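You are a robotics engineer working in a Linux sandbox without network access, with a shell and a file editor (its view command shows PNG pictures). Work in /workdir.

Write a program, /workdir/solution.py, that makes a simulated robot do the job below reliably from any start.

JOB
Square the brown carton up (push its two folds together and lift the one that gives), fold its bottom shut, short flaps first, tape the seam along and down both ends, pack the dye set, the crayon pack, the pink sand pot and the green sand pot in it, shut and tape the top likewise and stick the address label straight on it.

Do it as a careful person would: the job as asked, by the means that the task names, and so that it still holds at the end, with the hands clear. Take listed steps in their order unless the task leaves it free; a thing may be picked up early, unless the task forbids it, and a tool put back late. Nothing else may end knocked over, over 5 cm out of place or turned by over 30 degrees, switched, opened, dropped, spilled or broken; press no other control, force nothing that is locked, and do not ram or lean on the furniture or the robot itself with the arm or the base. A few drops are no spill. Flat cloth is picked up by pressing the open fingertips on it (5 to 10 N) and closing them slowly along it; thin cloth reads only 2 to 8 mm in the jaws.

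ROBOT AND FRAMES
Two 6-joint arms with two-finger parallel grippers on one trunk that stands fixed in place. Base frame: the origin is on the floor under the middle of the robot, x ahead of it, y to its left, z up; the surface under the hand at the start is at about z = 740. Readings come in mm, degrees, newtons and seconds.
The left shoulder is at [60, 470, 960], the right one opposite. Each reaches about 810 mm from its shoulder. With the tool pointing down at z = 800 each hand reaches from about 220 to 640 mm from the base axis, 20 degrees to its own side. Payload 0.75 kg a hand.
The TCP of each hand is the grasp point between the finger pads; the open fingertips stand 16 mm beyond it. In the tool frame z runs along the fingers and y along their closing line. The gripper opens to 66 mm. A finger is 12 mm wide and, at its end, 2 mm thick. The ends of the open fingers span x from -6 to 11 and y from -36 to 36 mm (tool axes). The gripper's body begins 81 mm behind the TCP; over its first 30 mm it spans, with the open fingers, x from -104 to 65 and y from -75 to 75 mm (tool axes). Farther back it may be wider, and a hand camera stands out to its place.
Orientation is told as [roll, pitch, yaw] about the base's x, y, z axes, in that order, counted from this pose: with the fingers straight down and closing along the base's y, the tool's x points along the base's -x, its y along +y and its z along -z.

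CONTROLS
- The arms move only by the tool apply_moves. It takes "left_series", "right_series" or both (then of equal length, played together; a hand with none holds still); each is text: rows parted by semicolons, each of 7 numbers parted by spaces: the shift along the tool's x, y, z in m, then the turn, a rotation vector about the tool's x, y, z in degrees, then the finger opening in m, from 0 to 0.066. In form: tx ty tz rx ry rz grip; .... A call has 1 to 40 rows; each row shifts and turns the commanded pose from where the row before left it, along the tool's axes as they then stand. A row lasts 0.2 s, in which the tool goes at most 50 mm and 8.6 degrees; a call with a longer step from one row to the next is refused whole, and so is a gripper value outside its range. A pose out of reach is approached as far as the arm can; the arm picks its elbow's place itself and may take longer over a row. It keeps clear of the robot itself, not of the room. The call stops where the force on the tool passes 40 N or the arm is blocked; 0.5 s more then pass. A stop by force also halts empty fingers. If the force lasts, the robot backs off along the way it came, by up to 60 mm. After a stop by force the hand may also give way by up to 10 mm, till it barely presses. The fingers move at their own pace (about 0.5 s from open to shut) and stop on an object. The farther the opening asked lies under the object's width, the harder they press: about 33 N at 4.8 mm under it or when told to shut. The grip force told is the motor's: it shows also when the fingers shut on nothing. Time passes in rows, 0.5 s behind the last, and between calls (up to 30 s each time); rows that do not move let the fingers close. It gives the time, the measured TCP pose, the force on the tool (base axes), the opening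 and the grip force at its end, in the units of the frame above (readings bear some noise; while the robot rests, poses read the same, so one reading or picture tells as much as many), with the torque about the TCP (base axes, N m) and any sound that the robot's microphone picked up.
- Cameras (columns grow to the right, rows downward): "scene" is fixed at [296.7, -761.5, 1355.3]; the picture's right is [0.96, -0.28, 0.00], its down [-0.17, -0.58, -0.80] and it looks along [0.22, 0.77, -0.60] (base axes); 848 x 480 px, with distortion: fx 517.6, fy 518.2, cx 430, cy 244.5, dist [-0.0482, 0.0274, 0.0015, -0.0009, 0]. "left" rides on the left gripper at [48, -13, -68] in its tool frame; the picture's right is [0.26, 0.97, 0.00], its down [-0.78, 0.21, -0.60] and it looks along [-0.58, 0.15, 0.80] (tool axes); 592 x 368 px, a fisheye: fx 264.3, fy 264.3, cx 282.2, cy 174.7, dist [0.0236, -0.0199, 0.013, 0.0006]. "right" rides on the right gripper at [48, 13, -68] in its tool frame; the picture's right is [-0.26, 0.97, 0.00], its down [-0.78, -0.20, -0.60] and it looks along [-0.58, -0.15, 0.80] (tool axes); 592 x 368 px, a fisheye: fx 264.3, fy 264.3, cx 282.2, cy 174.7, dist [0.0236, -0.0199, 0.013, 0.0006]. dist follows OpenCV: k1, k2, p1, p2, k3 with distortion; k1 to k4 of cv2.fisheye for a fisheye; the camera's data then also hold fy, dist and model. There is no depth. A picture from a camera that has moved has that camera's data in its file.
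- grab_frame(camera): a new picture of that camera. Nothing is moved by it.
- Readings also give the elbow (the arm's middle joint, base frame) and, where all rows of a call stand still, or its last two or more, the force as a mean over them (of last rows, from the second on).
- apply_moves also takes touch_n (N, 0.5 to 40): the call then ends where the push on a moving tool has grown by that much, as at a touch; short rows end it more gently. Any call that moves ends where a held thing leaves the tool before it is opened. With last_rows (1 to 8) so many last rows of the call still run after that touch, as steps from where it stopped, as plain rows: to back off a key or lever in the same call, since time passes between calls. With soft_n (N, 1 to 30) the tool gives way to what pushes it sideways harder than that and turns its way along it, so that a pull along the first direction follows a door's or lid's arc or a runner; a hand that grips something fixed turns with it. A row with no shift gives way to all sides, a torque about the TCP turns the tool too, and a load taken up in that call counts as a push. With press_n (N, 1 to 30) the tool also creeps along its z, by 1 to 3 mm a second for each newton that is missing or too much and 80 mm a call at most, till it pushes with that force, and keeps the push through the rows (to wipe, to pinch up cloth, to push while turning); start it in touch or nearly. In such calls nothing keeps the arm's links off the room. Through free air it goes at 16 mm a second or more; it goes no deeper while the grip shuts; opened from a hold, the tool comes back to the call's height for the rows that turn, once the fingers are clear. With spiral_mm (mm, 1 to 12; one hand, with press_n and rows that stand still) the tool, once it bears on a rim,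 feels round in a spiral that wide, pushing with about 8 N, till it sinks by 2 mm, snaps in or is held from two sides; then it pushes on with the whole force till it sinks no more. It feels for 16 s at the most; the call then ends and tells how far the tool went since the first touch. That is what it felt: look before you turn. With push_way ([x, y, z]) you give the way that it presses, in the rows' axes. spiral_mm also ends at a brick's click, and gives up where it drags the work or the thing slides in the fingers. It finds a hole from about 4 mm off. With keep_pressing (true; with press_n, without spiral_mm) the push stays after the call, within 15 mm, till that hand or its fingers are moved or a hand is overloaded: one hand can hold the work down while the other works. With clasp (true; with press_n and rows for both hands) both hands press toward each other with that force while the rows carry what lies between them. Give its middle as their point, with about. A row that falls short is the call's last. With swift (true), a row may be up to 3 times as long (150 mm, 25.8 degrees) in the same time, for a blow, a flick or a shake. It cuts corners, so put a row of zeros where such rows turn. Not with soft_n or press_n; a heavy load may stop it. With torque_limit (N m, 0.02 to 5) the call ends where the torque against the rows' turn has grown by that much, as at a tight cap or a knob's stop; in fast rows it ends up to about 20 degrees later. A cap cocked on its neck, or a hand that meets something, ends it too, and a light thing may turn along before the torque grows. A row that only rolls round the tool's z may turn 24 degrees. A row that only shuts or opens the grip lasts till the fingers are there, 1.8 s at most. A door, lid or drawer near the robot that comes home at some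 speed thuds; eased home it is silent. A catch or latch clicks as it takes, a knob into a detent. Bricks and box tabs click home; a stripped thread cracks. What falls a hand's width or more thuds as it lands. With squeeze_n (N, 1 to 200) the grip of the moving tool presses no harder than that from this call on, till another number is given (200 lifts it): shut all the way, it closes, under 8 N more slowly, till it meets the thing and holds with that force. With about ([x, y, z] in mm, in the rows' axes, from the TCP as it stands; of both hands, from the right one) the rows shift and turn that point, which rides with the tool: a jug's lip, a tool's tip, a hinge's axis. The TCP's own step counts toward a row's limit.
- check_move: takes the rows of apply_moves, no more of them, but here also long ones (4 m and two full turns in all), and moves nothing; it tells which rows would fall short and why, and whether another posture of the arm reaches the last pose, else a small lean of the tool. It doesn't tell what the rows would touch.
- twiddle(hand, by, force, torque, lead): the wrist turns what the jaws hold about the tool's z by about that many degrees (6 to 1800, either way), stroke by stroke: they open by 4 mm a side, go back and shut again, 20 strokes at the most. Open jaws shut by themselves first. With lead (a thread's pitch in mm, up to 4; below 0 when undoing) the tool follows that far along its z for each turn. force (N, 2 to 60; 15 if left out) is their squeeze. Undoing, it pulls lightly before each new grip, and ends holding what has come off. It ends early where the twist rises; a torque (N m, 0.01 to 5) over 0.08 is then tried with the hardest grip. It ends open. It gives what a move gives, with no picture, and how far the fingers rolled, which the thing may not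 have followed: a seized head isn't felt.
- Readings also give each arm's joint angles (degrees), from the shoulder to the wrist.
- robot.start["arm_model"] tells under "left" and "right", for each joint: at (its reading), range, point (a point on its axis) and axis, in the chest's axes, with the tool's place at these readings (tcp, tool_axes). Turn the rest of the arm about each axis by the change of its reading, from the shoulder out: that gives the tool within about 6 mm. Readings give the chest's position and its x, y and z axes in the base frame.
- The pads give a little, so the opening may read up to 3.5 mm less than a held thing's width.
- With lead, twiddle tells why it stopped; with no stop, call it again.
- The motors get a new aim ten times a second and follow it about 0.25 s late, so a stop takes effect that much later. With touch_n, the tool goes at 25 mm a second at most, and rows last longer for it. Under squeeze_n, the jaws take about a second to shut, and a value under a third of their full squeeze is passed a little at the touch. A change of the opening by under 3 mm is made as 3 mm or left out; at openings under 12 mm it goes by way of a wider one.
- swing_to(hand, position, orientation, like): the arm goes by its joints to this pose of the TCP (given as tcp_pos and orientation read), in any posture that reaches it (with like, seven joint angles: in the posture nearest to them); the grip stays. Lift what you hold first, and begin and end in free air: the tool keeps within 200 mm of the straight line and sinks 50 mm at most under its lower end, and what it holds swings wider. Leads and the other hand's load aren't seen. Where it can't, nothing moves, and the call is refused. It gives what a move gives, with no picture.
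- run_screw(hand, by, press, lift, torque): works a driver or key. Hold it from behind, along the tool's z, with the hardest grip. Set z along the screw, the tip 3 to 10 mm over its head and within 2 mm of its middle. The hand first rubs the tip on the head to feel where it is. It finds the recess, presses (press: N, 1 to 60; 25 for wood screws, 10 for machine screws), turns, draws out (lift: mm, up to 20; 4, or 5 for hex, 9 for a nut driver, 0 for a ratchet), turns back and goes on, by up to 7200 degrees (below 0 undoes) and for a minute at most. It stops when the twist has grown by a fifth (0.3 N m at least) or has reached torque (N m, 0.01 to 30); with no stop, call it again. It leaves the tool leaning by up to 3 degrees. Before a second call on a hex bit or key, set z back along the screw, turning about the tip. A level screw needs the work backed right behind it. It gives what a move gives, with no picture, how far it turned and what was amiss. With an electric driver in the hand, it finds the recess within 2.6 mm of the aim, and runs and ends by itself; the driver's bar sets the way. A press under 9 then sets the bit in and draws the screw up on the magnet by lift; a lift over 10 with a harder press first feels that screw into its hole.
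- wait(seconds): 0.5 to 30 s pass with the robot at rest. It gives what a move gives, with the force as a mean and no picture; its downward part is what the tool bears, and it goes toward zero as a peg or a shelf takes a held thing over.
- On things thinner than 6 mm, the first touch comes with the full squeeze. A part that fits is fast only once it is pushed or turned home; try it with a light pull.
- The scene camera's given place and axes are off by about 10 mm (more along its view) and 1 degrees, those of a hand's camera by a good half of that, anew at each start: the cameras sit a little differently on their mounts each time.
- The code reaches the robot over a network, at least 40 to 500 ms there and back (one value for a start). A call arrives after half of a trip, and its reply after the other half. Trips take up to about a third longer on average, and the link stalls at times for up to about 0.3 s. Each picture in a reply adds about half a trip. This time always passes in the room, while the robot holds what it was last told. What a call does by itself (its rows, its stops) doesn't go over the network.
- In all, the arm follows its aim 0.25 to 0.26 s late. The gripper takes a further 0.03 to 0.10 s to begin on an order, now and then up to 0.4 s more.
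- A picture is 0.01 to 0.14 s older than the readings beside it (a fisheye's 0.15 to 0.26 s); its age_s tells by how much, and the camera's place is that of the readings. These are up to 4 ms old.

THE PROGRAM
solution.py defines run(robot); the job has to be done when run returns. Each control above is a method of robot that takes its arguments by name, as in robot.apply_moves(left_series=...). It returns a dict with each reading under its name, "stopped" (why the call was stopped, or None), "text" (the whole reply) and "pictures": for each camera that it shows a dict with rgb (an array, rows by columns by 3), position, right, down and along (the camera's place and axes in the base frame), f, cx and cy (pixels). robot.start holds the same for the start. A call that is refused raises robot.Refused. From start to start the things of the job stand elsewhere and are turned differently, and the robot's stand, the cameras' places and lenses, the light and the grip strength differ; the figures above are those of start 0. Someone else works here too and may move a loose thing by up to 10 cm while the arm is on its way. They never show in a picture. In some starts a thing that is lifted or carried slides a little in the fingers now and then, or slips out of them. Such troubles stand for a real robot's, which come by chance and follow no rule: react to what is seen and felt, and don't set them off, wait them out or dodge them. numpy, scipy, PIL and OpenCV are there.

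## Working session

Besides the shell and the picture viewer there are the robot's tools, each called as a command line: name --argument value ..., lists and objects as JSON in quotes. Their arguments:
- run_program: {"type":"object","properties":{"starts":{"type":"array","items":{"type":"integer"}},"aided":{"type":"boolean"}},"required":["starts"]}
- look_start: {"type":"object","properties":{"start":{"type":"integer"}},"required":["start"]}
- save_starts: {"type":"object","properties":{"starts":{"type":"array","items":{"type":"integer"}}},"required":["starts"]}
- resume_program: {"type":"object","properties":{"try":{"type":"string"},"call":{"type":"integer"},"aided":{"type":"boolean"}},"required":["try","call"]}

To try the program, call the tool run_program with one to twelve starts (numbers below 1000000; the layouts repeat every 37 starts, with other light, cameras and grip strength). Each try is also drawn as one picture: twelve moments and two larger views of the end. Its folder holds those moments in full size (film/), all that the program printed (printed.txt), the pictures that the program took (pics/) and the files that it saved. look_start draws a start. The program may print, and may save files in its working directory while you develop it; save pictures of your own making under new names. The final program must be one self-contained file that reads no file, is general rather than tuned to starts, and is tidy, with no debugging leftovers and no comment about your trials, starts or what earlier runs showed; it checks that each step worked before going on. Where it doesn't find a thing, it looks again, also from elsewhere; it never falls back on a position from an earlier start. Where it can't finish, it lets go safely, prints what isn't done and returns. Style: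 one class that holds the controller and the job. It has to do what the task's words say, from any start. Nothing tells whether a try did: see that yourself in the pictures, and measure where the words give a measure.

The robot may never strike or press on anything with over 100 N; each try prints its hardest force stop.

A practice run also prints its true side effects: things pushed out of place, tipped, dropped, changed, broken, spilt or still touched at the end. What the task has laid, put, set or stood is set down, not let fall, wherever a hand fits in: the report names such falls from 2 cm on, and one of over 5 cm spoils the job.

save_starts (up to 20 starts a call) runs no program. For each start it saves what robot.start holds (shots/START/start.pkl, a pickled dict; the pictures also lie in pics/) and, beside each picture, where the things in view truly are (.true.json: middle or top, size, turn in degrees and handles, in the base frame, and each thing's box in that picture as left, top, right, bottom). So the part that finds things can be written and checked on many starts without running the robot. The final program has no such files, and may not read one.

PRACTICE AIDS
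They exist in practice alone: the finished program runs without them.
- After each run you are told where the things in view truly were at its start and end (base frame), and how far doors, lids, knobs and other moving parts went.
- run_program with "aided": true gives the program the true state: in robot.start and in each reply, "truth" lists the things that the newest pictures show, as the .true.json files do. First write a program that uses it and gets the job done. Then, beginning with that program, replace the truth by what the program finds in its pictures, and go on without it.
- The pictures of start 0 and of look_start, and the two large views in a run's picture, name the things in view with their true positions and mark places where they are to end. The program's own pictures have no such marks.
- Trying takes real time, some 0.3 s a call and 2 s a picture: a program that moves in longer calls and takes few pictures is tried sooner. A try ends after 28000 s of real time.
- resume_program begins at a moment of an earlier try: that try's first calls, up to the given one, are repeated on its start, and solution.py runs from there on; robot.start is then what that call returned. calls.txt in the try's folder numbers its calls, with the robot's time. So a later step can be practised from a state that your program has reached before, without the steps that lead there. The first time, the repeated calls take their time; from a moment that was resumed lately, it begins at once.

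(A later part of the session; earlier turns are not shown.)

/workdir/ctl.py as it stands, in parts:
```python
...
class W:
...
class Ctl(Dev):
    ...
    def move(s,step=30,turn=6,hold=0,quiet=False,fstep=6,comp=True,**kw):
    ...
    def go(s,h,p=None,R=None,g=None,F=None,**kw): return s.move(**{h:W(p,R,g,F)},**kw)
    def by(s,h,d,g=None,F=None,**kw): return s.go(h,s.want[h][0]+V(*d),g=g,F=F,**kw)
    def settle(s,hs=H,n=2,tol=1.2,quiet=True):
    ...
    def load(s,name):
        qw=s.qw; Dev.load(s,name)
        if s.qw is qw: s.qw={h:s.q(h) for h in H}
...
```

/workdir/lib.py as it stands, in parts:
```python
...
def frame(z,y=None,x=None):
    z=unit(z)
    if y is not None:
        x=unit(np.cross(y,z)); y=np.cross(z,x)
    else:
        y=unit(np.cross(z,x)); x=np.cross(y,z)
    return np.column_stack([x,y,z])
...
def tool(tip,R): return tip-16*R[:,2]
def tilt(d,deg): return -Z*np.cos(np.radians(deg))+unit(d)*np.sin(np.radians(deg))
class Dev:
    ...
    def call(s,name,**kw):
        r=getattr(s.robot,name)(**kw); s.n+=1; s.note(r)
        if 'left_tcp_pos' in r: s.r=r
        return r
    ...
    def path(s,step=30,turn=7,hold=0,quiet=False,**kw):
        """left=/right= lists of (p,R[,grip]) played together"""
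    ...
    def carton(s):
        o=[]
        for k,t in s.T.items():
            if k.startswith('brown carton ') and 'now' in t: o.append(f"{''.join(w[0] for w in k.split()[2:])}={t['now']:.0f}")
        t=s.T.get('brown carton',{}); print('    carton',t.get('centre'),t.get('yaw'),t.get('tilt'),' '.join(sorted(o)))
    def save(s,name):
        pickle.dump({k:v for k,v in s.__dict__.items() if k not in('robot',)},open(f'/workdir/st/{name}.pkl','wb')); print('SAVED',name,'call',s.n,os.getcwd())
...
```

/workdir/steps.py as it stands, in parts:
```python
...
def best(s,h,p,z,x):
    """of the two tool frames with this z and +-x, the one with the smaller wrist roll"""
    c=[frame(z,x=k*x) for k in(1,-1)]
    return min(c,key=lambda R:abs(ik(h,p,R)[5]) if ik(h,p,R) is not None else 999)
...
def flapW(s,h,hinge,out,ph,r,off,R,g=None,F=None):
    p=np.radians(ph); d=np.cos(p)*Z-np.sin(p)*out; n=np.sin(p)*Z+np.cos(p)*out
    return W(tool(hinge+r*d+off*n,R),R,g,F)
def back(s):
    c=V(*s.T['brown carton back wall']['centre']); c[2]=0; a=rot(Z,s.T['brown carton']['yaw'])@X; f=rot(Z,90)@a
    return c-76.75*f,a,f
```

```bash
cd /workdir; bash lg
```

```text
[ 405.7 -166.1    0. ] [ 0.7 -0.7  0. ] [0.7 0.7 0. ]
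[42|89]  l p=[315.7 -63.2 983.4] e=[-0.1 -2.  -4.9] eo=[ 0.4 -0.1 -0.3] F=[ 3.1 -7.7 -1.8] g=55.9/0.1  
    carton [340.0, -207.0, 864.0] -44.0 90 bbf=-1 btf=0 bw=96 fbf=-2 ftf=1 lbf=44 ltf=-1 lw=84 rbf=-0 rtf=1 rw=84
    carton [339.0, -207.0, 864.0] -44.0 90 bbf=-1 btf=0 bw=96 fbf=-2 ftf=1 lbf=44 ltf=-1 lw=84 rbf=-0 rtf=1 rw=84
[43|92]  l p=[315.6 -62.4 983.7] e=[-0.2 -1.2 -4.6] eo=[ 0.5 -0.1 -0.2] F=[ 3.2 -7.3 -1.3] g=55.9/0.1  
[44|94]  l p=[346.2 -94.3 965.2] e=[0.9 1.3 0.3] eo=[ 0.3 -0.2 -0.4] F=[-3.7  7.   0.6] g=55.9/0.0  
    carton [339.0, -206.0, 864.0] -44.0 90 bbf=-1 btf=0 bw=96 fbf=-3 ftf=1 lbf=44 ltf=-1 lw=84 rbf=-0 rtf=1 rw=84
[45|96]  l p=[ 354.1 -103.4  958.1] e=[ 0.7 -0.3  2.5] eo=[ 0.1 -0.1 -0.5] F=[-3.   8.4  2.5] g=55.9/0.0  
    carton [343.0, -211.0, 864.0] -43.0 90 bbf=-1 btf=0 bw=95 fbf=-2 ftf=1 lbf=54 ltf=-1 lw=85 rbf=-0 rtf=1 rw=85
[46|98]  l p=[ 360.4 -109.   947.9] e=[ 1.  -0.3  4.2] eo=[-0.  -0.1 -0.3] F=[-4.3  9.2  2.4] g=55.9/0.0  
    carton [345.0, -213.0, 864.0] -43.0 90 bbf=-1 btf=0 bw=94 fbf=-2 ftf=1 lbf=65 ltf=-1 lw=86 rbf=-0 rtf=1 rw=86
[47|100]  l p=[ 365.1 -112.9  937. ] e=[ 2.1 -0.8  6.9] eo=[-0.4 -0.2 -0.4] F=[-3.1  8.2  4.4] g=55.9/0.1  
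    carton [346.0, -215.0, 864.0] -43.0 90 bbf=-1 btf=0 bw=93 fbf=-2 ftf=1 lbf=77 ltf=-1 lw=87 rbf=-0 rtf=1 rw=87
[48|102]  l p=[ 366.3 -113.2  920. ] e=[ 2.4 -0.3  4.4] eo=[-0.6 -0.2  0. ] F=[-1.7  2.6  3.3] g=55.9/0.0  
    carton [346.0, -215.0, 864.0] -43.0 90 bbf=-1 btf=0 bw=93 fbf=-2 ftf=1 lbf=93 ltf=-1 lw=87 rbf=-0 rtf=1 rw=87
[49|104]  l p=[ 366.5 -113.   909.3] e=[ 4.5 -1.9  7.9] eo=[-1.  -0.1  0.1] F=[ 1.1 -1.9  5. ] g=55.9/0.1  
    carton [346.0, -215.0, 864.0] -43.0 90 bbf=-1 btf=0 bw=93 fbf=-2 ftf=1 lbf=104 ltf=-1 lw=87 rbf=-0 rtf=1 rw=87
    carton [346.0, -214.0, 864.0] -43.0 90 bbf=-1 btf=0 bw=93 fbf=-2 ftf=1 lbf=107 ltf=-1 lw=87 rbf=-0 rtf=1 rw=87
[50|114]  l p=[ 366.  -112.2  906.5] e=[ 4.  -1.1  5.1] eo=[-0.8 -0.   0.1] F=[ 0.3 -0.2  4.5] g=55.9/0.0  
[51|116]  l p=[ 365.8 -112.9  914.7] e=[ 1.9  0.  -5.8] eo=[ 0.8  0.  -0.7] F=[-0.7 -1.1 -3.3] g=55.9/0.0  
    carton [345.0, -213.0, 864.0] -44.0 90 bbf=-1 btf=0 bw=93 fbf=-2 ftf=1 lbf=99 ltf=-1 lw=87 rbf=-0 rtf=1 rw=87
[52|118]  l p=[ 364.9 -111.7  927.6] e=[ 2.8 -0.5 -7.1] eo=[ 0.8  0.2 -0.3] F=[ 0.9 -2.  -3.5] g=55.9/0.0  
    carton [344.0, -212.0, 864.0] -44.0 90 bbf=-1 btf=0 bw=93 fbf=-2 ftf=1 lbf=86 ltf=-1 lw=87 rbf=-0 rtf=1 rw=87
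[53|120]  l p=[ 356.8 -109.1  941.1] e=[-0.9 -2.  -6.8] eo=[ 0.7  0.3 -0.7] F=[ 3.4 -8.1 -2.9] g=55.9/0.0  
    carton [344.0, -212.0, 864.0] -44.0 90 bbf=-1 btf=0 bw=93 fbf=-2 ftf=1 lbf=86 ltf=-1 lw=87 rbf=-0 rtf=1 rw=87
[54|122]  l p=[ 350.7 -101.1  951.9] e=[-0.2 -0.3 -7.1] eo=[ 0.8  0.6 -0. ] F=[ 1.8 -5.5 -2.6] g=55.9/0.0  
    carton [344.0, -212.0, 864.0] -44.0 90 bbf=-1 btf=0 bw=93 fbf=-2 ftf=1 lbf=86 ltf=-1 lw=87 rbf=-0 rtf=1 rw=87
[55|123]  l p=[342.6 -92.2 960.4] e=[ 0.4  0.5 -7. ] eo=[ 0.9  0.1 -0.1] F=[ 2.8 -6.9 -2.1] g=55.9/0.0  
    carton [344.0, -212.0, 864.0] -44.0 90 bbf=-1 btf=0 bw=93 fbf=-2 ftf=1 lbf=86 ltf=-1 lw=87 rbf=-0 rtf=1 rw=87
[56|126]  l p=[325.5 -78.4 968.4] e=[ 0.2 -1.5 -5.3] eo=[ 0.5  0.1 -0.3] F=[ 3.3 -8.5 -1. ] g=55.9/0.0  
    carton [344.0, -211.0, 864.0] -44.0 90 bbf=-1 btf=0 bw=93 fbf=-2 ftf=1 lbf=77 ltf=-1 lw=87 rbf=-0 rtf=1 rw=87
[57|127]  l p=[ 295.4  -52.1 1027.6] e=[-0.6 -2.4 -6.1] eo=[ 1.   0.3 -0.7] F=[ 1.4 -4.  -3.1] g=55.9/0.0  
    carton [343.0, -211.0, 864.0] -44.0 90 bbf=-1 btf=0 bw=93 fbf=-2 ftf=1 lbf=77 ltf=-1 lw=87 rbf=-0 rtf=1 rw=87
    carton [343.0, -211.0, 864.0] -44.0 90 bbf=-1 btf=0 bw=93 fbf=-2 ftf=1 lbf=76 ltf=-1 lw=87 rbf=-0 rtf=1 rw=87
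SAVED lset call 58 /workdir/runs/030_start9
```

```bash
cd /workdir
cat > solution.py <<'E'
import sys; sys.path.insert(0,'/workdir')
from steps import *
def run(robot):
    s=Ctl(robot); s.load('lset'); M,a,f=back(s); print(M,a,f)
    hl=M-110*a+908*Z; R=s.want['left'][1]
    wl=lambda ph,r=55,off=7: flapW(s,'left',hl+5*f,-a,ph,r,off,R,56)
    s.move(left=[wl(40),wl(70),wl(100)],step=15); s.carton()
    s.go('right',g=30,hold=2,quiet=True); s.by('right',60*Z,quiet=True); s.carton()
    hr=M+110*a+908*Z; RR=best(s,'right',hr,tilt(-a,50),Z)
    wr=lambda ph,r=55,off=7: flapW(s,'right',hr,a,ph,r,off,RR,56)
    s.move(right=[wr(0,130,40),wr(0,60,30)],quiet=True)
    for ph in (10,30,50,70,90):
        s.move(right=wr(ph),step=8); s.carton()
    s.move(left=wl(118),right=wr(118),step=8); s.carton()
    s.call('wait',seconds=10); s.carton()
    s.move(left=[wl(70),wl(20,100)],right=[wr(70),wr(20,100)],quiet=True); s.carton(); s.save('shorts')
    M,a,f=back(s); out={'left':f,'right':-f}; hg={'left':M+75*f-30*a+912*Z,'right':M-75*f+30*a+912*Z}
    RL={h:best(s,h,hg[h],tilt(-out[h],35),Z) for h in H}
    w=lambda h,ph,r=55,off=7: flapW(s,h,hg[h],out[h],ph,r,off,RL[h],56)
    s.move(**{h:[W(s.want[h][0]+50*Z),w(h,0,140,40),w(h,0,60,25)] for h in H},quiet=True)
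    for ph in (0,15,30,50,70,85,95):
        s.move(**{h:w(h,ph) for h in H},step=8); s.carton()
    s.call('wait',seconds=10); s.carton(); s.pic('scene'); s.pic('left'); s.save('longs')
E
python3 dry.py lset
```

```text
Traceback (most recent call last):
  File "/workdir/dry.py", line 35, in <module>
    runpy.run_path('/workdir/solution.py')['run'](m)
    ~~~~~~~~~~~~~~~~~~~~~~~~~~~~~~~~~~~~~~~~~~~~~^^^
  File "/workdir/solution.py", line 11, in run
    s.move(right=[wr(0,130,40),wr(0,60,30)],quiet=True)
    ~~~~~~^^^^^^^^^^^^^^^^^^^^^^^^^^^^^^^^^^^^^^^^^^^^^
  File "/workdir/ctl.py", line 54, in move
    q=s.joints(h,p,R,q0); way=np.clip(way+(q-q0)/.12,-1,1) if comp else way; q0=q
  File "/workdir/ctl.py", line 21, in joints
    if q is None or (q<LIM[:,0]).any() or (q>LIM[:,1]).any(): raise RuntimeError(f'unreachable {h} {p} {rpy(R)} {q}')
                                                              ^^^^^^^^^^^^^^^^^^^^^^^^^^^^^^^^^^^^^^^^^^^^^^^^^^^^^^^
RuntimeError: unreachable right [ 507.7 -244.5 1045.4] [25.6 32.7 -2.4] None
```

```bash
cd /workdir; sed -i "s/tilt(-a,50)/tilt(-a,42)/; s/wr(0,130,40),wr(0,60,30)/wr(0,105,-10),wr(0,100,25),wr(0,60,25)/; s/wr(70),wr(20,100)/wr(70),wr(30,100)/" solution.py; python3 dry.py lset
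```

```text
Traceback (most recent call last):
  File "/workdir/dry.py", line 35, in <module>
    runpy.run_path('/workdir/solution.py')['run'](m)
    ~~~~~~~~~~~~~~~~~~~~~~~~~~~~~~~~~~~~~~~~~~~~~^^^
  File "/workdir/solution.py", line 20, in run
    s.move(**{h:[W(s.want[h][0]+50*Z),w(h,0,140,40),w(h,0,60,25)] for h in H},quiet=True)
    ~~~~~~^^^^^^^^^^^^^^^^^^^^^^^^^^^^^^^^^^^^^^^^^^^^^^^^^^^^^^^^^^^^^^^^^^^^^^^^^^^^^^^
  File "/workdir/ctl.py", line 54, in move
    q=s.joints(h,p,R,q0); way=np.clip(way+(q-q0)/.12,-1,1) if comp else way; q0=q
  File "/workdir/ctl.py", line 21, in joints
    if q is None or (q<LIM[:,0]).any() or (q>LIM[:,1]).any(): raise RuntimeError(f'unreachable {h} {p} {rpy(R)} {q}')
                                                              ^^^^^^^^^^^^^^^^^^^^^^^^^^^^^^^^^^^^^^^^^^^^^^^^^^^^^^^
RuntimeError: unreachable left [ 404.9  -70.4 1064.9] [-32.9  -2.    3.1] None
```

```bash
cd /workdir; python3 - <<'E'
s=open('solution.py').read()
s=s.replace("RL={h:best(s,h,hg[h],tilt(-out[h],35),Z) for h in H}","RL={'left':frame(tilt(a-.15*f,48),y=f),'right':best(s,'right',hg['right'],tilt(f,35),Z)}; hg['left']-=20*a")
s=s.replace("RL[h],56)","RL[h],56 if h=='right' else 0)").replace("w(h,0,140,40),w(h,0,60,25)","w(h,0,110,30),w(h,0,60,30)").replace("W(s.want[h][0]+50*Z),","W(s.want[h][0]+20*Z),")
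open('solution.py','w').write(s)
E
python3 dry.py lset
```

```text
dry ok, time 191.1
```

resume_program --try "030_start9" --call 58 --aided true

```text
start 9: the program ran to its end; ended at 194 s after 23 calls; force stops 0; side effects: party carton back bottom is still touched; party carton front bottom is still touched; picture: runs/031_start9/film.png
truly, at the start (base frame, mm): brown carton middle [437.0, -64.0, 742.0], turned -93.0 degrees; dye set middle [321.0, 134.0, 756.0], turned 102.0 degrees; brown carton inside top [395.0, -62.0, 818.0], turned -93.0 degrees; crayon pack middle [460.0, 193.0, 751.0], turned 107.0 degrees; sand pot middle [335.0, 304.0, 759.0], turned -78.0 degrees; sand pot middle [422.0, 339.0, 759.0], turned -13.0 degrees; address label middle [611.0, 151.0, 815.0], turned -103.0 degrees; brown carton left bottom flap middle [356.0, -25.0, 748.0], turned to 0.0 degrees (shut 90.0, open 0.0); brown carton front bottom flap middle [351.0, -60.0, 742.0], turned to 0.0 degrees (shut 90.0, open 0.0); brown carton left wall middle [439.0, -29.0, 748.0], turned to 2.0 degrees (shut 90.0, open 0.0); brown carton back bottom flap middle [343.0, -209.0, 751.0], turned to 0.0 degrees (shut 90.0, open 0.0); brown carton left top flap middle [521.0, -33.0, 748.0], turned to 0.0 degrees (shut 90.0, open 0.0); brown carton back wall middle [429.0, -214.0, 751.0], turned to 178.0 degrees (shut 90.0, open 0.0); brown carton front top flap middle [523.0, -69.0, 742.0], turned to 0.0 degrees (shut 90.0, open 0.0); brown carton right bottom flap middle [345.0, -245.0, 744.0], turned to -0.0 degrees (shut 90.0, open 0.0); brown carton right wall middle [427.0, -249.0, 744.0], turned to 2.0 degrees (shut 90.0, open 0.0)
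truly, at the end (base frame, mm): brown carton middle [387.0, -151.0, 864.0], turned 2.0 degrees; dye set middle [321.0, 134.0, 756.0], turned 102.0 degrees; brown carton inside top [384.0, -74.0, 906.0], turned 2.0 degrees; crayon pack middle [461.0, 194.0, 751.0], turned 107.0 degrees; sand pot middle [335.0, 304.0, 759.0], turned -78.0 degrees; sand pot middle [422.0, 339.0, 759.0], turned -13.0 degrees; address label middle [611.0, 151.0, 815.0], turned -103.0 degrees; brown carton front bottom flap middle [385.0, -113.0, 912.0], turned to 90.3 degrees (shut 90.0, open 0.0); brown carton left bottom flap middle [313.0, -78.0, 908.0], turned to 90.0 degrees (shut 90.0, open 0.0); brown carton left wall middle [275.0, -78.0, 864.0], turned to 87.6 degrees (shut 90.0, open 0.0); brown carton back bottom flap middle [389.0, -35.0, 912.0], turned to 89.8 degrees (shut 90.0, open 0.0); brown carton right bottom flap middle [498.0, -70.0, 946.0], turned to 0.7 degrees (shut 90.0, open 0.0); brown carton back wall middle [387.0, 3.0, 864.0], turned to 92.4 degrees (shut 90.0, open 0.0); brown carton right wall middle [499.0, -70.0, 864.0], turned to 87.6 degrees (shut 90.0, open 0.0); brown carton left top flap middle [274.0, -78.0, 781.0], turned to -1.2 degrees (shut 90.0, open 0.0); brown carton front top flap middle [387.0, -155.0, 778.0], turned to -5.8 degrees (shut 90.0, open 0.0)
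truly, parts that move: brown carton left bottom flap turns from 90 (shut) to 0 (open) degrees: 0 at the start, 0 to 106.6 on the way, 90 at the end; brown carton front bottom flap turns from 90 (shut) to 0 (open) degrees: 0 at the start, -4.4 to 90.3 on the way, 90.3 at the end; brown carton left wall turns from 90 (shut) to 0 (open) degrees: 2 at the start, 2 to 87.6 on the way, 87.6 at the end; brown carton back bottom flap turns from 90 (shut) to 0 (open) degrees: 0 at the start, -0.9 to 89.8 on the way, 89.8 at the end; brown carton left top flap turns from 90 (shut) to 0 (open) degrees: 0 at the start, -1.2 to 0 on the way, -1.2 at the end; brown carton back wall turns from 90 (shut) to 0 (open) degrees: 178 at the start, 92.4 to 178 on the way, 92.4 at the end; brown carton front top flap turns from 90 (shut) to 0 (open) degrees: 0 at the start, -5.8 to 1.3 on the way, -5.8 at the end; brown carton right bottom flap turns from 90 (shut) to 0 (open) degrees: -0 at the start, -0 to 3.6 on the way, 0.7 at the end
```

```bash
cd /workdir; bash lg
```

```text
[ 401.7 -161.2    0. ] [ 0.7 -0.7  0. ] [0.7 0.7 0. ]
[59|136]  l p=[ 360.2 -111.4  920.3] e=[ 3.  -0.4  4.7] eo=[-0.2  0.  -0.2] F=[-1.9  5.4  3.2] g=55.9/0.0  
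    carton [344.0, -212.0, 864.0] -44.0 90 bbf=-1 btf=0 bw=93 fbf=-2 ftf=1 lbf=93 ltf=-1 lw=87 rbf=-0 rtf=1 rw=87
    carton [344.0, -212.0, 864.0] -44.0 90 bbf=-1 btf=0 bw=93 fbf=-2 ftf=1 lbf=93 ltf=-1 lw=87 rbf=-0 rtf=1 rw=87
[63|148]  r p=[ 493.4 -246.5  966.8] e=[ 6.8 -3.3 -8.5] eo=[-0.8  1.3 -0.6] F=[13.6  1.8  0. ] g=55.6/0.0  
    carton [344.0, -209.0, 864.0] -43.0 90 bbf=-1 btf=0 bw=93 fbf=-2 ftf=1 lbf=94 ltf=-1 lw=87 rbf=2 rtf=1 rw=87
[64|149]  r p=[ 477.4 -229.5  962.3] e=[ 4.3  0.7 -8.7] eo=[-1.1  1.   0.1] F=[12.4  3.8  0.2] g=55.6/0.2  
    carton [359.0, -186.0, 864.0] -27.0 90 bbf=-1 btf=0 bw=93 fbf=-1 ftf=1 lbf=93 ltf=-1 lw=87 rbf=1 rtf=1 rw=87
[65|151]  r p=[ 469.6 -223.9  953.3] e=[ 8.2 -5.  -7.3] eo=[-0.7  1.2 -0.9] F=[11.9  3.   0.2] g=55.6/0.9  
    carton [361.0, -175.0, 864.0] -20.0 90 bbf=-1 btf=0 bw=93 fbf=-1 ftf=1 lbf=93 ltf=-1 lw=87 rbf=4 rtf=1 rw=87
[66|152]  r p=[ 456.2 -210.5  938.5] e=[ 3.1  0.3 -6.8] eo=[-0.5  1.2 -0. ] F=[ 9.8  3.5 -1.1] g=55.6/0.0  
    carton [345.0, -168.0, 864.0] -16.0 90 bbf=-1 btf=0 bw=93 fbf=-1 ftf=1 lbf=93 ltf=-1 lw=87 rbf=2 rtf=1 rw=87
[67|154]  r p=[ 452.9 -206.4  922.9] e=[ 4.   0.5 -4. ] eo=[-0.4  0.5 -0.4] F=[1.9 0.5 1.8] g=55.6/0.3  
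    carton [341.0, -165.0, 864.0] -17.0 90 bbf=-1 btf=0 bw=93 fbf=-1 ftf=1 lbf=93 ltf=-1 lw=87 rbf=2 rtf=1 rw=87
[68|155]  l p=[ 360.8 -108.6  906.8] e=[ 6.1 -0.   8.2] eo=[-0.8 -0.3  0.5] F=[ 0.2 -0.1  6.2] g=55.9/0.1  
[68|155]  r p=[ 454.8 -209.6  896.7] e=[ 3.6 -0.6 -3.6] eo=[-0.8  0.5 -0.3] F=[1.5 0.4 2.2] g=55.6/0.0  
    carton [340.0, -165.0, 864.0] -16.0 90 bbf=-1 btf=0 bw=93 fbf=-1 ftf=1 lbf=96 ltf=-1 lw=87 rbf=2 rtf=1 rw=87
    carton [340.0, -165.0, 864.0] -16.0 90 bbf=-1 btf=0 bw=93 fbf=-1 ftf=1 lbf=96 ltf=-1 lw=87 rbf=2 rtf=1 rw=87
    carton [337.0, -163.0, 864.0] -17.0 90 bbf=-1 btf=0 bw=93 fbf=-1 ftf=1 lbf=95 ltf=-1 lw=87 rbf=2 rtf=1 rw=87
SAVED shorts call 70 /workdir/runs/031_start9
[72|175]  l p=[332.2   7.1 980.4] e=[0.2 1.3 2.7] eo=[-0.   0.1  0.2] F=[-1.6  7.4  1.2] g=0.0/16.6  
[72|175]  r p=[ 371.8 -190.2  975.2] e=[ 3.2 -1.8 -4.9] eo=[-1.   0.6 -0.3] F=[-3.4 -4.7  0.2] g=55.6/0.0  
    carton [367.0, -169.0, 864.0] -4.0 90 bbf=4 btf=0 bw=93 fbf=2 ftf=1 lbf=95 ltf=-1 lw=87 rbf=2 rtf=1 rw=87
[73|176]  l p=[334.   -2.1 978.7] e=[6.2 6.  1.1] eo=[0.4 0.3 0.8] F=[-1.9 10.5  1. ] g=0.0/16.5  
[73|176]  r p=[ 381.3 -182.6  975. ] e=[ 8.5 -8.1 -5. ] eo=[-1.3  0.2 -0.9] F=[-3.  -8.3  1.1] g=55.1/0.1  
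    carton [372.0, -168.0, 864.0] -3.0 90 bbf=12 btf=0 bw=93 fbf=9 ftf=1 lbf=95 ltf=-1 lw=87 rbf=2 rtf=1 rw=87
[74|178]  l p=[335.8 -11.7 975.4] e=[12.1  9.7  1.6] eo=[ 0.7 -0.   1.3] F=[-1.9 11.9  2.6] g=0.0/16.7  
[74|178]  r p=[ 389.7 -174.4  973.4] e=[ 12.8 -13.2  -2.8] eo=[-1.4 -0.1 -1.5] F=[ -4.1 -10.3   2.5] g=55.1/0.0  
    carton [383.0, -163.0, 864.0] 1.0 90 bbf=24 btf=0 bw=93 fbf=16 ftf=0 lbf=94 ltf=-1 lw=87 rbf=2 rtf=1 rw=87
[75|179]  l p=[336.2 -26.4 966.7] e=[17.3 10.5  3.3] eo=[ 0.6 -0.1  1.6] F=[ 0.  11.4  3. ] g=0.0/16.9  
[75|179]  r p=[ 390.7 -155.   963. ] e=[ 9.1 -9.3 -2.8] eo=[-1.5  0.  -0.8] F=[-4.9 -8.3  4. ] g=55.4/0.1  
    carton [383.0, -163.0, 864.0] 1.0 90 bbf=42 btf=0 bw=93 fbf=42 ftf=0 lbf=94 ltf=-1 lw=87 rbf=1 rtf=1 rw=87
[76|180]  l p=[335.4 -38.6 951.3] e=[19.9  9.5  3.2] eo=[ 0.6 -0.1  1.9] F=[ 0.6 12.1  3.4] g=0.0/16.8  
[76|180]  r p=[ 392.4 -141.4  948.9] e=[ 7.4 -6.9 -1.6] eo=[-1.2 -0.1 -0.5] F=[-5.2 -9.6  7. ] g=55.6/0.1  
    carton [385.0, -160.0, 864.0] 1.0 90 bbf=64 btf=2 bw=92 fbf=66 ftf=-1 lbf=89 ltf=-1 lw=88 rbf=1 rtf=1 rw=88
[77|182]  l p=[334.1 -43.4 940.2] e=[20.   9.3  5.7] eo=[ 0.4 -0.4  2. ] F=[1.9 7.9 5.3] g=0.0/16.2  
[77|182]  r p=[ 394.  -135.2  936.7] e=[ 7.5 -5.3 -0.2] eo=[-0.4 -0.  -0.5] F=[-1.7 -6.   9.5] g=55.6/0.0  
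    carton [387.0, -157.0, 864.0] 2.0 90 bbf=77 btf=3 bw=92 fbf=85 ftf=-2 lbf=90 ltf=-1 lw=88 rbf=1 rtf=1 rw=88
[78|183]  l p=[313.  -56.2 929.7] e=[-0.7 -2.3  4.8] eo=[-0.2 -0.2 -0.5] F=[-1.2  0.8  5.9] g=0.0/17.0  
[78|183]  r p=[ 393.9 -129.9  933. ] e=[ 7.1 -1.2  5.7] eo=[ 0.3 -0.1 -1.1] F=[-0.8 -4.3 12.6] g=55.6/0.2  
    carton [387.0, -151.0, 864.0] 2.0 90 bbf=88 btf=7 bw=92 fbf=90 ftf=-6 lbf=90 ltf=-1 lw=88 rbf=1 rtf=1 rw=88
    carton [387.0, -151.0, 864.0] 2.0 90 bbf=90 btf=7 bw=92 fbf=90 ftf=-6 lbf=90 ltf=-1 lw=88 rbf=1 rtf=1 rw=88
SAVED longs call 81 /workdir/runs/031_start9
```

```bash
cd /workdir
cat runs/017_start9/solution.py; cat runs/017_start9/log.txt | cut -c1-200 | head -40; cat runs/018_start9/solution.py
```

```text
import sys; sys.path.insert(0,'/workdir')
from ctl import *
def run(robot):
    s=Ctl(robot)
    R=ori([0,25,10]); s.go('right',V(420,-500,960),R,quiet=True); s.pic('right')
    t=s.T['red tape gun']; G=V(*t['centre']); u=rot(Z,t['yaw'])@X; v=np.cross(Z,u); Rg=np.column_stack([u,v,Z])
    beta,ut=28,-40
    R=frame(tilt(u,beta),y=v); P=G+ut*u-17*v; P[2]=746; P=tool(P,R)
    s.Rtg=frame(tilt(u,34),y=v).T@Rg
    s.go('right',P+70*Z,R,g=50,quiet=True); s.settle('right')
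    s.go('right',P,step=15); s.go('right',g=0); s.gunfix()
    s.by('right',150*Z,F=4*Z,step=15); s.gunfix()
    ro,Rtg=s.gunfix()
    def at(P,al,d=-X,**k): R=gunR(d,al)@Rtg.T; return W(P-R@ro,R,**k)
    RL=frame(tilt(-Y,45),x=-Z)
    s.move(right=at(V(520,-220,850),50),left=W(tool(V(440,-70,780),RL),RL),step=20,turn=5); s.pic('left'); s.gunfix()
    s.touch('left',-40*Z); s.go('left',F=-10*Z)
    ro,Rtg=s.gunfix()
    s.move(right=at(V(520,-220,785),50),step=15); s.gunfix(); s.pic('left')
    s.save('gunair')
    for z in (772,764,756,748):
        s.move(right=at(V(520,-220,z),50),step=5); s.gunfix()
    s.pic('left')
    for x in (490,450,410):
        s.move(right=at(V(x,-220,748),50),step=8); s.gunfix(); s.carton()
    s.pic('left'); s.pic('scene')
    print([t for t in s.r['truth'] if 'tape' in t['name']], list(s.T))
    s.save('gunlaid')
[6|11]  r p=[ 399.  -518.1  760. ] e=[-1.2  2.9 -0.1] eo=[0.7 0.4 0.7] F=[-9.6  2.8 12.2] g=49.4/0.0  
[7|13]  r p=[ 400.6 -524.7  760. ] e=[ 0.4 -3.7 -0.1] eo=[ 0.8  0.2 -0.4] F=[-6.1 -1.   6.2] g=21.6/23.2  
   gun  roller [ 591.5 -519.7  769. ] in tool [-171.5  -26.9   80.2] slip(u,v,w) [-0.8 -6.1  0.4] alpha -0 w [-0.  0. 57.]
[8|16]  r p=[ 397.7 -527.6  908.2] e=[-2.5 -6.6 -1.9] eo=[-0.9  0.3 -0.5] F=[ 0.7 -0.5 -9.1] g=21.6/22.8  
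   gun  roller [ 590.9 -528.8  895.2] in tool [-162.4  -32.9  100.2] slip(u,v,w) [ 1.8  0.5 -0.5] alpha 7 w [ 7.  0. 57.]
   gun  roller [ 590.9 -528.8  895.2] in tool [-162.4  -32.9  100.2] slip(u,v,w) [ 1.8  0.5 -0.5] alpha 7 w [ 7.  0. 57.]
[9|21]  l p=[440.1 -57.5 788.7] e=[ 0.1  1.2 -2.6] eo=[ 0.3  0.1 -0.1] F=[-5.2  5.8  3.2] g=65.9/0.1  
[9|21]  r p=[ 417.5 -213.9 1012.5] e=[-3.4 -4.5 -3.5] eo=[-1.3  1.8 -0.3] F=[ 0.7 -1.2 -1.7] g=21.6/23.1  
   gun  roller [ 506.5 -234.3  837.6] in tool [-167.   -40.6   97. ] slip(u,v,w) [-1.6 -1.4 -0.7] alpha 52 w [  1. -57.   5.]
[11|23]  l p=[442.5 -59.5 775.1] e=[ 2.5 -0.8 23.8] eo=[-0.1  0.7  0.6] F=[ 2.6 -4.5  1.1] g=65.9/0.1 stopped in row 6 (left hand): the force on the tool changed  
[12|24]  l p=[442.2 -58.7 774.7] e=[-0.3  0.8 -0.4] eo=[0.3 0.4 0.6] F=[ 5.7 -6.7  5.2] g=65.6/0.2  
   gun  roller [ 503.5 -233.9  834.9] in tool [-166.6  -40.4   97.3] slip(u,v,w) [-3.2 -0.9 -0.7] alpha 53 w [  2. -57.   5.]
[13|26]  r p=[ 419.  -214.8  955.4] e=[-6.5 -1.9 -2.5] eo=[-0.5  2.9  0.1] F=[ 0.5  0.3 -0.9] g=21.6/23.0  
   gun  roller [ 500.4 -221.   775.8] in tool [-164.8  -45.1   98.6] slip(u,v,w) [-2.8 -0.6 -1.3] alpha 54 w [ -0. -57.  -0.]
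SAVED gunair call 14 /workdir/runs/017_start9
[15|28]  r p=[ 419.2 -215.3  943.5] e=[-6.3 -2.4 -1.4] eo=[-0.5  2.3  0.3] F=[0.6 0.9 0.7] g=21.6/23.0  
   gun  roller [ 502.5 -221.   765.5] in tool [-164.2  -44.6   98.5] slip(u,v,w) [-2.6 -0.8 -1.1] alpha 53 w [  0. -57.   0.]
[16|29]  r p=[ 420.2 -213.8  940. ] e=[-5.3 -0.9  3.1] eo=[-0.4  0.4  1.1] F=[0.6 0.2 4.6] g=21.6/22.7  
   gun  roller [ 508.8 -218.2  764.9] in tool [-164.   -45.1   97.9] slip(u,v,w) [-2.7 -0.8 -1.3] alpha 51 w [  1. -57.  -0.]
[17|30]  r p=[ 420.6 -213.   934.6] e=[-4.9 -0.1  5.7] eo=[-0.4 -0.3  1.2] F=[ 0.4 -0.1  5.6] g=21.9/22.8  
   gun  roller [ 517.1 -217.1  764.7] in tool [-164.4  -38.1   98.4] slip(u,v,w) [-2.6 -0.9  1. ] alpha 48 w [  1. -57.  -0.]
[18|31]  r p=[ 420.2 -211.9  926.5] e=[-5.3  1.   5.6] eo=[-0.3 -0.6  1.8] F=[-0.5  0.3  5.9] g=22.1/22.8  
   gun  roller [ 528.5 -217.9  765.5] in tool [-166.5  -24.4   96.7] slip(u,v,w) [-3.4 -1.6  5.1] alpha 44 w [  1. -57.   1.]
[20|33]  r p=[ 390.2 -211.5  927.8] e=[-5.3  1.4  6.9] eo=[-0.1  0.3  1.8] F=[ 4.8  0.7 -1.4] g=22.1/23.2  
   gun  roller [ 497.3 -214.5  765.9] in tool [-165.5  -23.    98.9] slip(u,v,w) [-2.9 -1.   5.5] alpha 44 w [  1. -57.   0.]
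    carton [437.0, -64.0, 742.0] -93.0 0 bbf=0 btf=0 bw=178 fbf=0 ftf=0 lbf=0 ltf=0 lw=2 rbf=-0 rtf=-0 rw=2
[21|35]  r p=[ 350.7 -210.5  927.3] e=[-4.8  2.4  6.4] eo=[0.  0.1 1.8] F=[ 4.4  0.9 -1.8] g=22.1/22.8  
   gun  roller [ 457.3 -213.5  765.9] in tool [-165.   -23.8   98.2] slip(u,v,w) [-2.9 -1.1  5.2] alpha 44 w [  1. -57.   0.]
    carton [437.0, -64.0, 742.0] -93.0 0 bbf=0 btf=0 bw=178 fbf=0 ftf=0 lbf=0 ltf=0 lw=2 rbf=-0 rtf=-0 rw=2
[22|37]  r p=[ 310.7 -210.1  927.5] e=[-4.8  2.8  6.6] eo=[0.  0.3 1.9] F=[ 4.5  1.1 -3.7] g=22.1/22.6  
   gun  roller [ 417.3 -213.5  765.9] in tool [-165.5  -23.1   97.9] slip(u,v,w) [-3.  -1.2  5.5] alpha 44 w [  1. -57.   0.]
    carton [437.0, -64.0, 742.0] -93.0 0 bbf=0 btf=0 bw=178 fbf=0 ftf=0 lbf=0 ltf=0 lw=2 rbf=-0 rtf=-0 rw=2
[{'name': 'red tape gun', 'centre': [351.0, -215.0, 900.0], 'size': [307.0, 125.0, 58.0], 'yaw': 1.0, 'tilt': 90, 'foot_top_z': [748.0, 1052.0], 'handles': [[272.0, -217.0, 953.0]]}] ['brown carton', 
SAVED gunlaid call 24 /workdir/runs/017_start9
import sys; sys.path.insert(0,'/workdir')
from ctl import *
def run(robot):
    s=Ctl(robot); s.load('gunlaid')
    ro,Rtg=s.gunfix()
    def at(P,al,d=-X,**k): R=gunR(d,al)@Rtg.T; return W(P-R@ro,R,**k)
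    s.move(right=[at(V(420,-220,800),50),at(V(520,-220,800),75)],step=20); s.gunfix()
    s.move(right=at(V(520,-220,762),75),step=8); s.gunfix()
    for F in (4,8,12):
        s.go('right',F=-F*Z); s.gunfix()
    s.pic('left')
    for x in (500,470,430):
        s.move(right=at(V(x,-220,762),75),step=8); s.gunfix()
    s.pic('left'); s.pic('scene')
    s.save('gunlaid2')
```

```bash
cd /workdir; ls runs/017_start9/pics runs/018_start9/pics; python3 - <<'E'
from PIL import Image
import glob
f=sorted(glob.glob('/workdir/runs/017_start9/pics/*.png'))
a=Image.open(f[0]).resize((1184,736),Image.LANCZOS); b=Image.open(f[2]).resize((1184,736),Image.LANCZOS)
c=Image.new('RGB',(1184,1472)); c.paste(a,(0,0)); c.paste(b,(0,736)); c.save('/workdir/v/a.png'); print(f)
E
```

```text
runs/017_start9/pics:
000_left.json
000_left.png
000_right.json
000_right.png
000_scene.json
000_scene.png
002_right.json
002_right.png
013_left.json
013_left.png
018_left.json
018_left.png
024_left.json
024_left.png
029_left.json
029_left.png
030_scene.json
030_scene.png

runs/018_start9/pics:
031_scene.json
031_scene.png
038_left.json
038_left.png
043_left.json
043_left.png
044_scene.json
044_scene.png
['/workdir/runs/017_start9/pics/000_left.png', '/workdir/runs/017_start9/pics/000_right.png', '/workdir/runs/017_start9/pics/000_scene.png', '/workdir/runs/017_start9/pics/002_right.png', '/workdir/runs/017_start9/pics/013_left.png', '/workdir/runs/017_start9/pics/018_left.png', '/workdir/runs/017_start9/pics/024_left.png', '/workdir/runs/017_start9/pics/029_left.png', '/workdir/runs/017_start9/pics/030_scene.png']
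```

View /workdir/v/a.png

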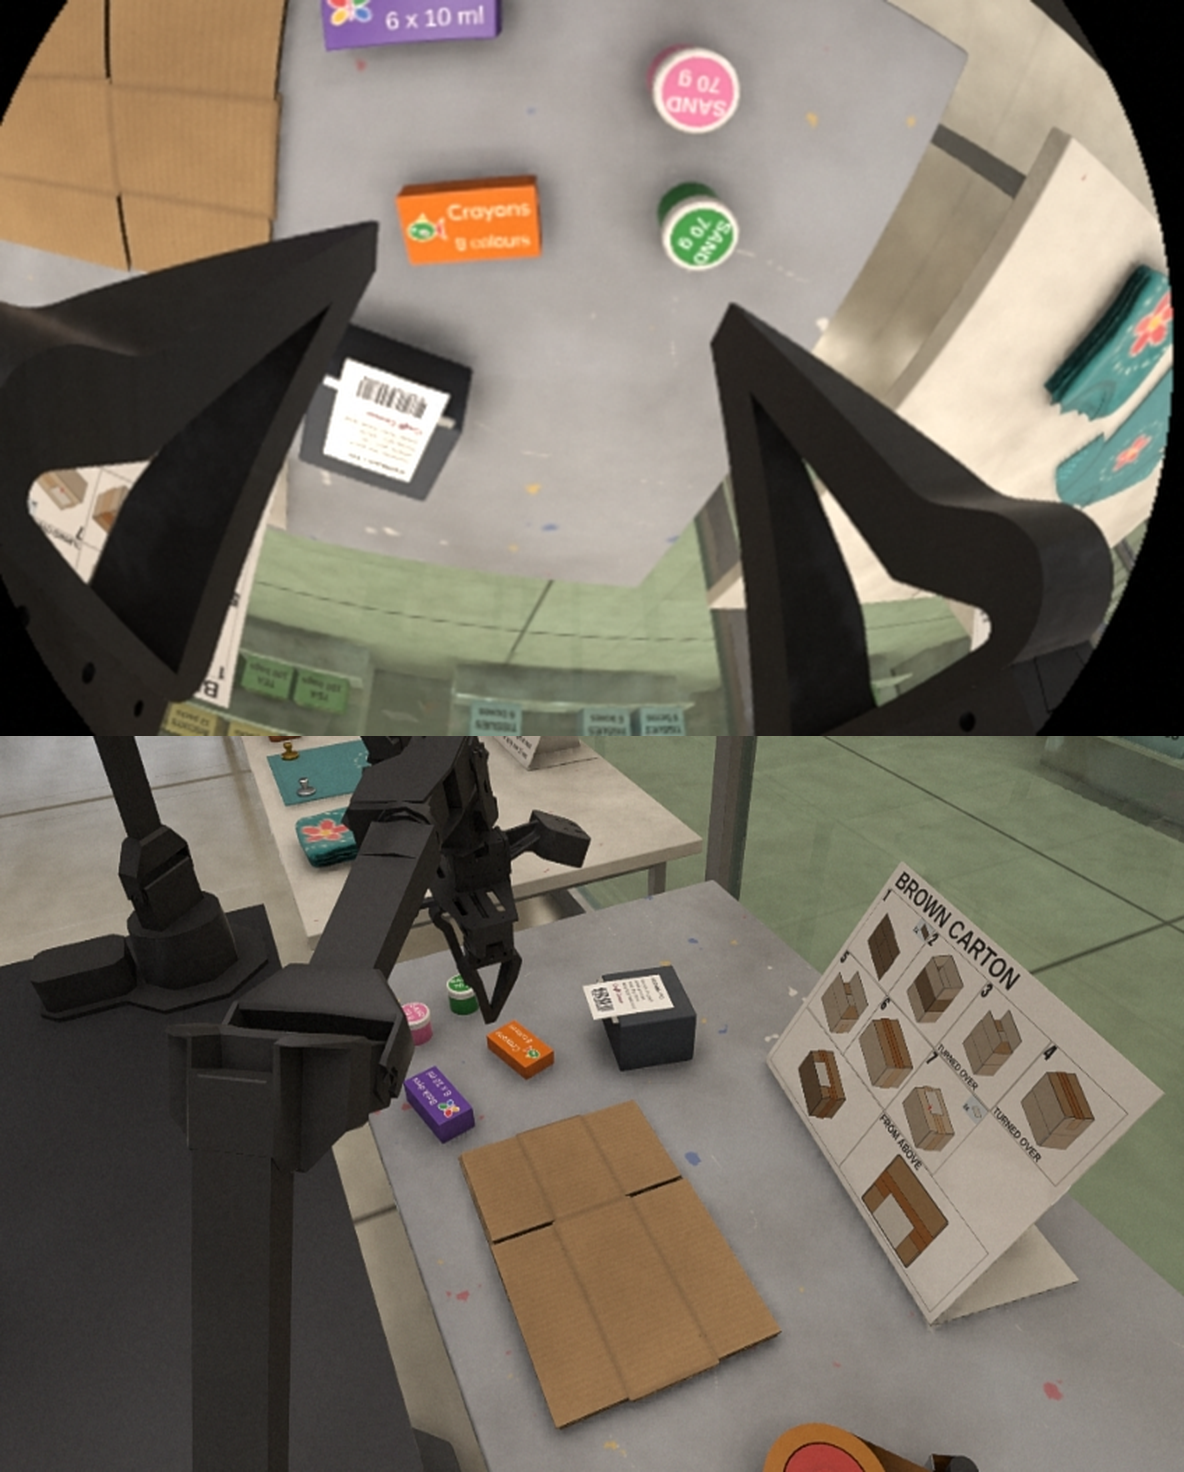

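```bash
cd /workdir; python3 - <<'E'
from PIL import Image
a=Image.open('/workdir/runs/017_start9/pics/002_right.png').resize((888,552),Image.LANCZOS); b=Image.open('/workdir/runs/017_start9/pics/018_left.png').resize((888,552),Image.LANCZOS)
c=Image.new('RGB',(1776,552)); c.paste(a,(0,0)); c.paste(b,(888,0)); c.save('/workdir/v/a.png')
E
```

```text
(no output)
```

View /workdir/v/a.png

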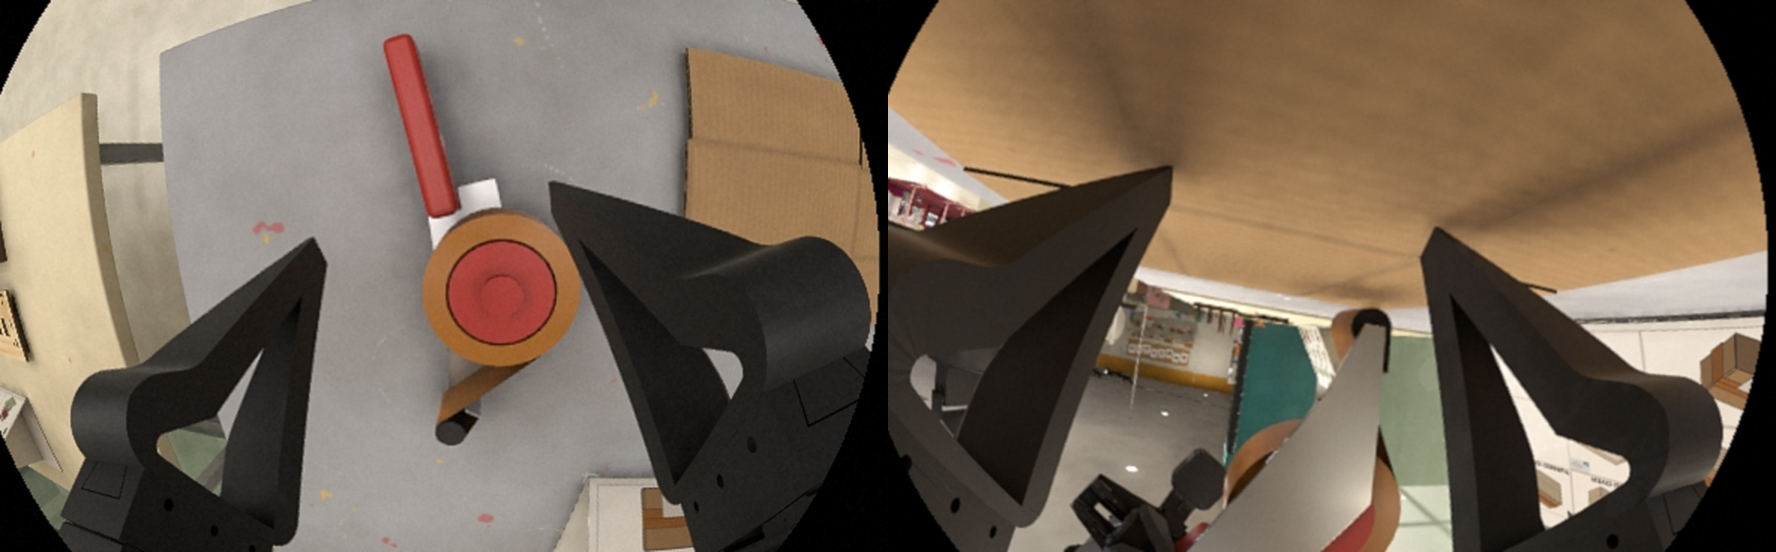

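```bash
cd /workdir; cat >> steps.py <<'E'
def carry(s,h,M2,yaw,lift=2):
    M,a,f=back(s); p,R=s.want[h]; Q=rot(Z,yaw-s.T['brown carton']['yaw'])
    s.move(**{h:[W(p+lift*Z),W(M2+Q@(p-M)+lift*Z,Q@R),W(M2+Q@(p-M)-1*Z)]},turn=4,step=15); s.carton()
def closerest(s,zh):
    """R pinches the back flap, left short flap is set. zh = hinge of the short flaps"""
    M,a,f=back(s); RL=frame(tilt(a,45),x=-Z); tip=M+77*f-75*a+(zh+52)*Z
    s.move(left=[W(tool(tip+70*Z-20*a,RL),RL,50),W(tool(tip,RL))],step=20); s.settle('left'); s.go('left',g=0,hold=1); s.carton()
    s.go('right',g=40,hold=2,quiet=True); s.by('right',50*Z,quiet=True); s.carton()
    M,a,f=back(s); hr=M+110*a+zh*Z; RR=best(s,'right',hr,tilt(-a,42),Z)
    wr=lambda ph,r=55,off=7: flapW(s,'right',hr,a,ph,r,off,RR,56)
    s.move(right=[wr(0,105,-10),wr(0,100,25),wr(0,60,25)],quiet=True)
    for ph in (10,30,50,70,90,112):
        s.move(right=wr(ph),step=8); s.carton()
    s.call('wait',seconds=10); s.carton()
    s.move(right=[wr(70),wr(30,100)],quiet=True); s.carton(); s.save('shorts')
    M,a,f=back(s); hg=M-75*f+10*a+(zh+4)*Z; RF=best(s,'right',hg,tilt(f,35),Z)
    w=lambda ph,r=50,off=7: flapW(s,'right',hg,-f,ph,r,off,RF,56)
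    s.move(right=[W(s.want['right'][0]+20*Z),w(0,110,30),w(0,55,25)],quiet=True)
    for ph in (10,30,50,70,90):
        s.move(right=w(ph),step=8); s.carton()
    s.go('right',F=-6*Z); s.carton(); s.save('front')
    s.go('left',g=66,hold=2,quiet=True)
    M,a,f=back(s); hb=M+75*f-75*a+(zh+4)*Z
    wl=lambda ph,r=48,off=5: flapW(s,'left',hb-33*f,f,ph,r,off,RL,66)
    for ph,r in ((0,52),(20,52),(40,50),(60,46),(80,42),(90,42)):
        s.move(left=wl(ph,r),step=8); s.carton()
    s.go('left',F=-10*Z); s.carton()
    s.move(right=W(s.want['right'][0]+100*Z-50*f,F=0*Z),quiet=True); s.carton()
E
cat > solution.py <<'E'
import sys; sys.path.insert(0,'/workdir')
from steps import *
def run(robot):
    s=Ctl(robot); s.load('lset'); M,a,f=back(s); print(M,a,f)
    s.by('left',60*Y+30*Z,quiet=True)
    s.go('right',g=25,hold=2); s.by('right',60*a); s.go('right',g=0,hold=2); s.carton()
    carry(s,'right',V(390,-110,0),-45); s.pic('scene')
    closerest(s,908); s.pic('scene'); s.save('closed')
E
python3 dry.py lset
```

```text
Traceback (most recent call last):
  File "/workdir/dry.py", line 35, in <module>
    runpy.run_path('/workdir/solution.py')['run'](m)
    ~~~~~~~~~~~~~~~~~~~~~~~~~~~~~~~~~~~~~~~~~~~~~^^^
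  File "/workdir/solution.py", line 8, in run
    closerest(s,908); s.pic('scene'); s.save('closed')
    ~~~~~~~~~^^^^^^^
  File "/workdir/steps.py", line 69, in closerest
    s.go('right',g=40,hold=2,quiet=True); s.by('right',50*Z,quiet=True); s.carton()
                                          ~~~~^^^^^^^^^^^^^^^^^^^^^^^^^
  File "/workdir/ctl.py", line 83, in by
    def by(s,h,d,g=None,F=None,**kw): return s.go(h,s.want[h][0]+V(*d),g=g,F=F,**kw)
                                             ~~~~^^^^^^^^^^^^^^^^^^^^^^^^^^^^^^^^^^^
  File "/workdir/ctl.py", line 82, in go
    def go(s,h,p=None,R=None,g=None,F=None,**kw): return s.move(**{h:W(p,R,g,F)},**kw)
                                                         ~~~~~~^^^^^^^^^^^^^^^^^^^^^^^
  File "/workdir/ctl.py", line 54, in move
    q=s.joints(h,p,R,q0); way=np.clip(way+(q-q0)/.12,-1,1) if comp else way; q0=q
  File "/workdir/ctl.py", line 21, in joints
    if q is None or (q<LIM[:,0]).any() or (q>LIM[:,1]).any(): raise RuntimeError(f'unreachable {h} {p} {rpy(R)} {q}')
                                                              ^^^^^^^^^^^^^^^^^^^^^^^^^^^^^^^^^^^^^^^^^^^^^^^^^^^^^^^
RuntimeError: unreachable right [ 492.6 -109.3  997. ] [  0.  -0. 136.] None
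```

```bash
cd /workdir; sed -i "s/V(390,-110,0)/V(380,-135,0)/" solution.py; python3 - <<'E'
s=open('steps.py').read()
s=s.replace("s.by('right',50*Z,quiet=True); s.carton()\n    M,a,f=back(s); hr","s.go('right',s.want['right'][0]+45*Z,rot(a,12)@s.want['right'][1],quiet=True); s.carton()\n    M,a,f=back(s); hr")
open('steps.py','w').write(s)
E
python3 dry.py lset
```

```text
dry ok, time 202.9
```

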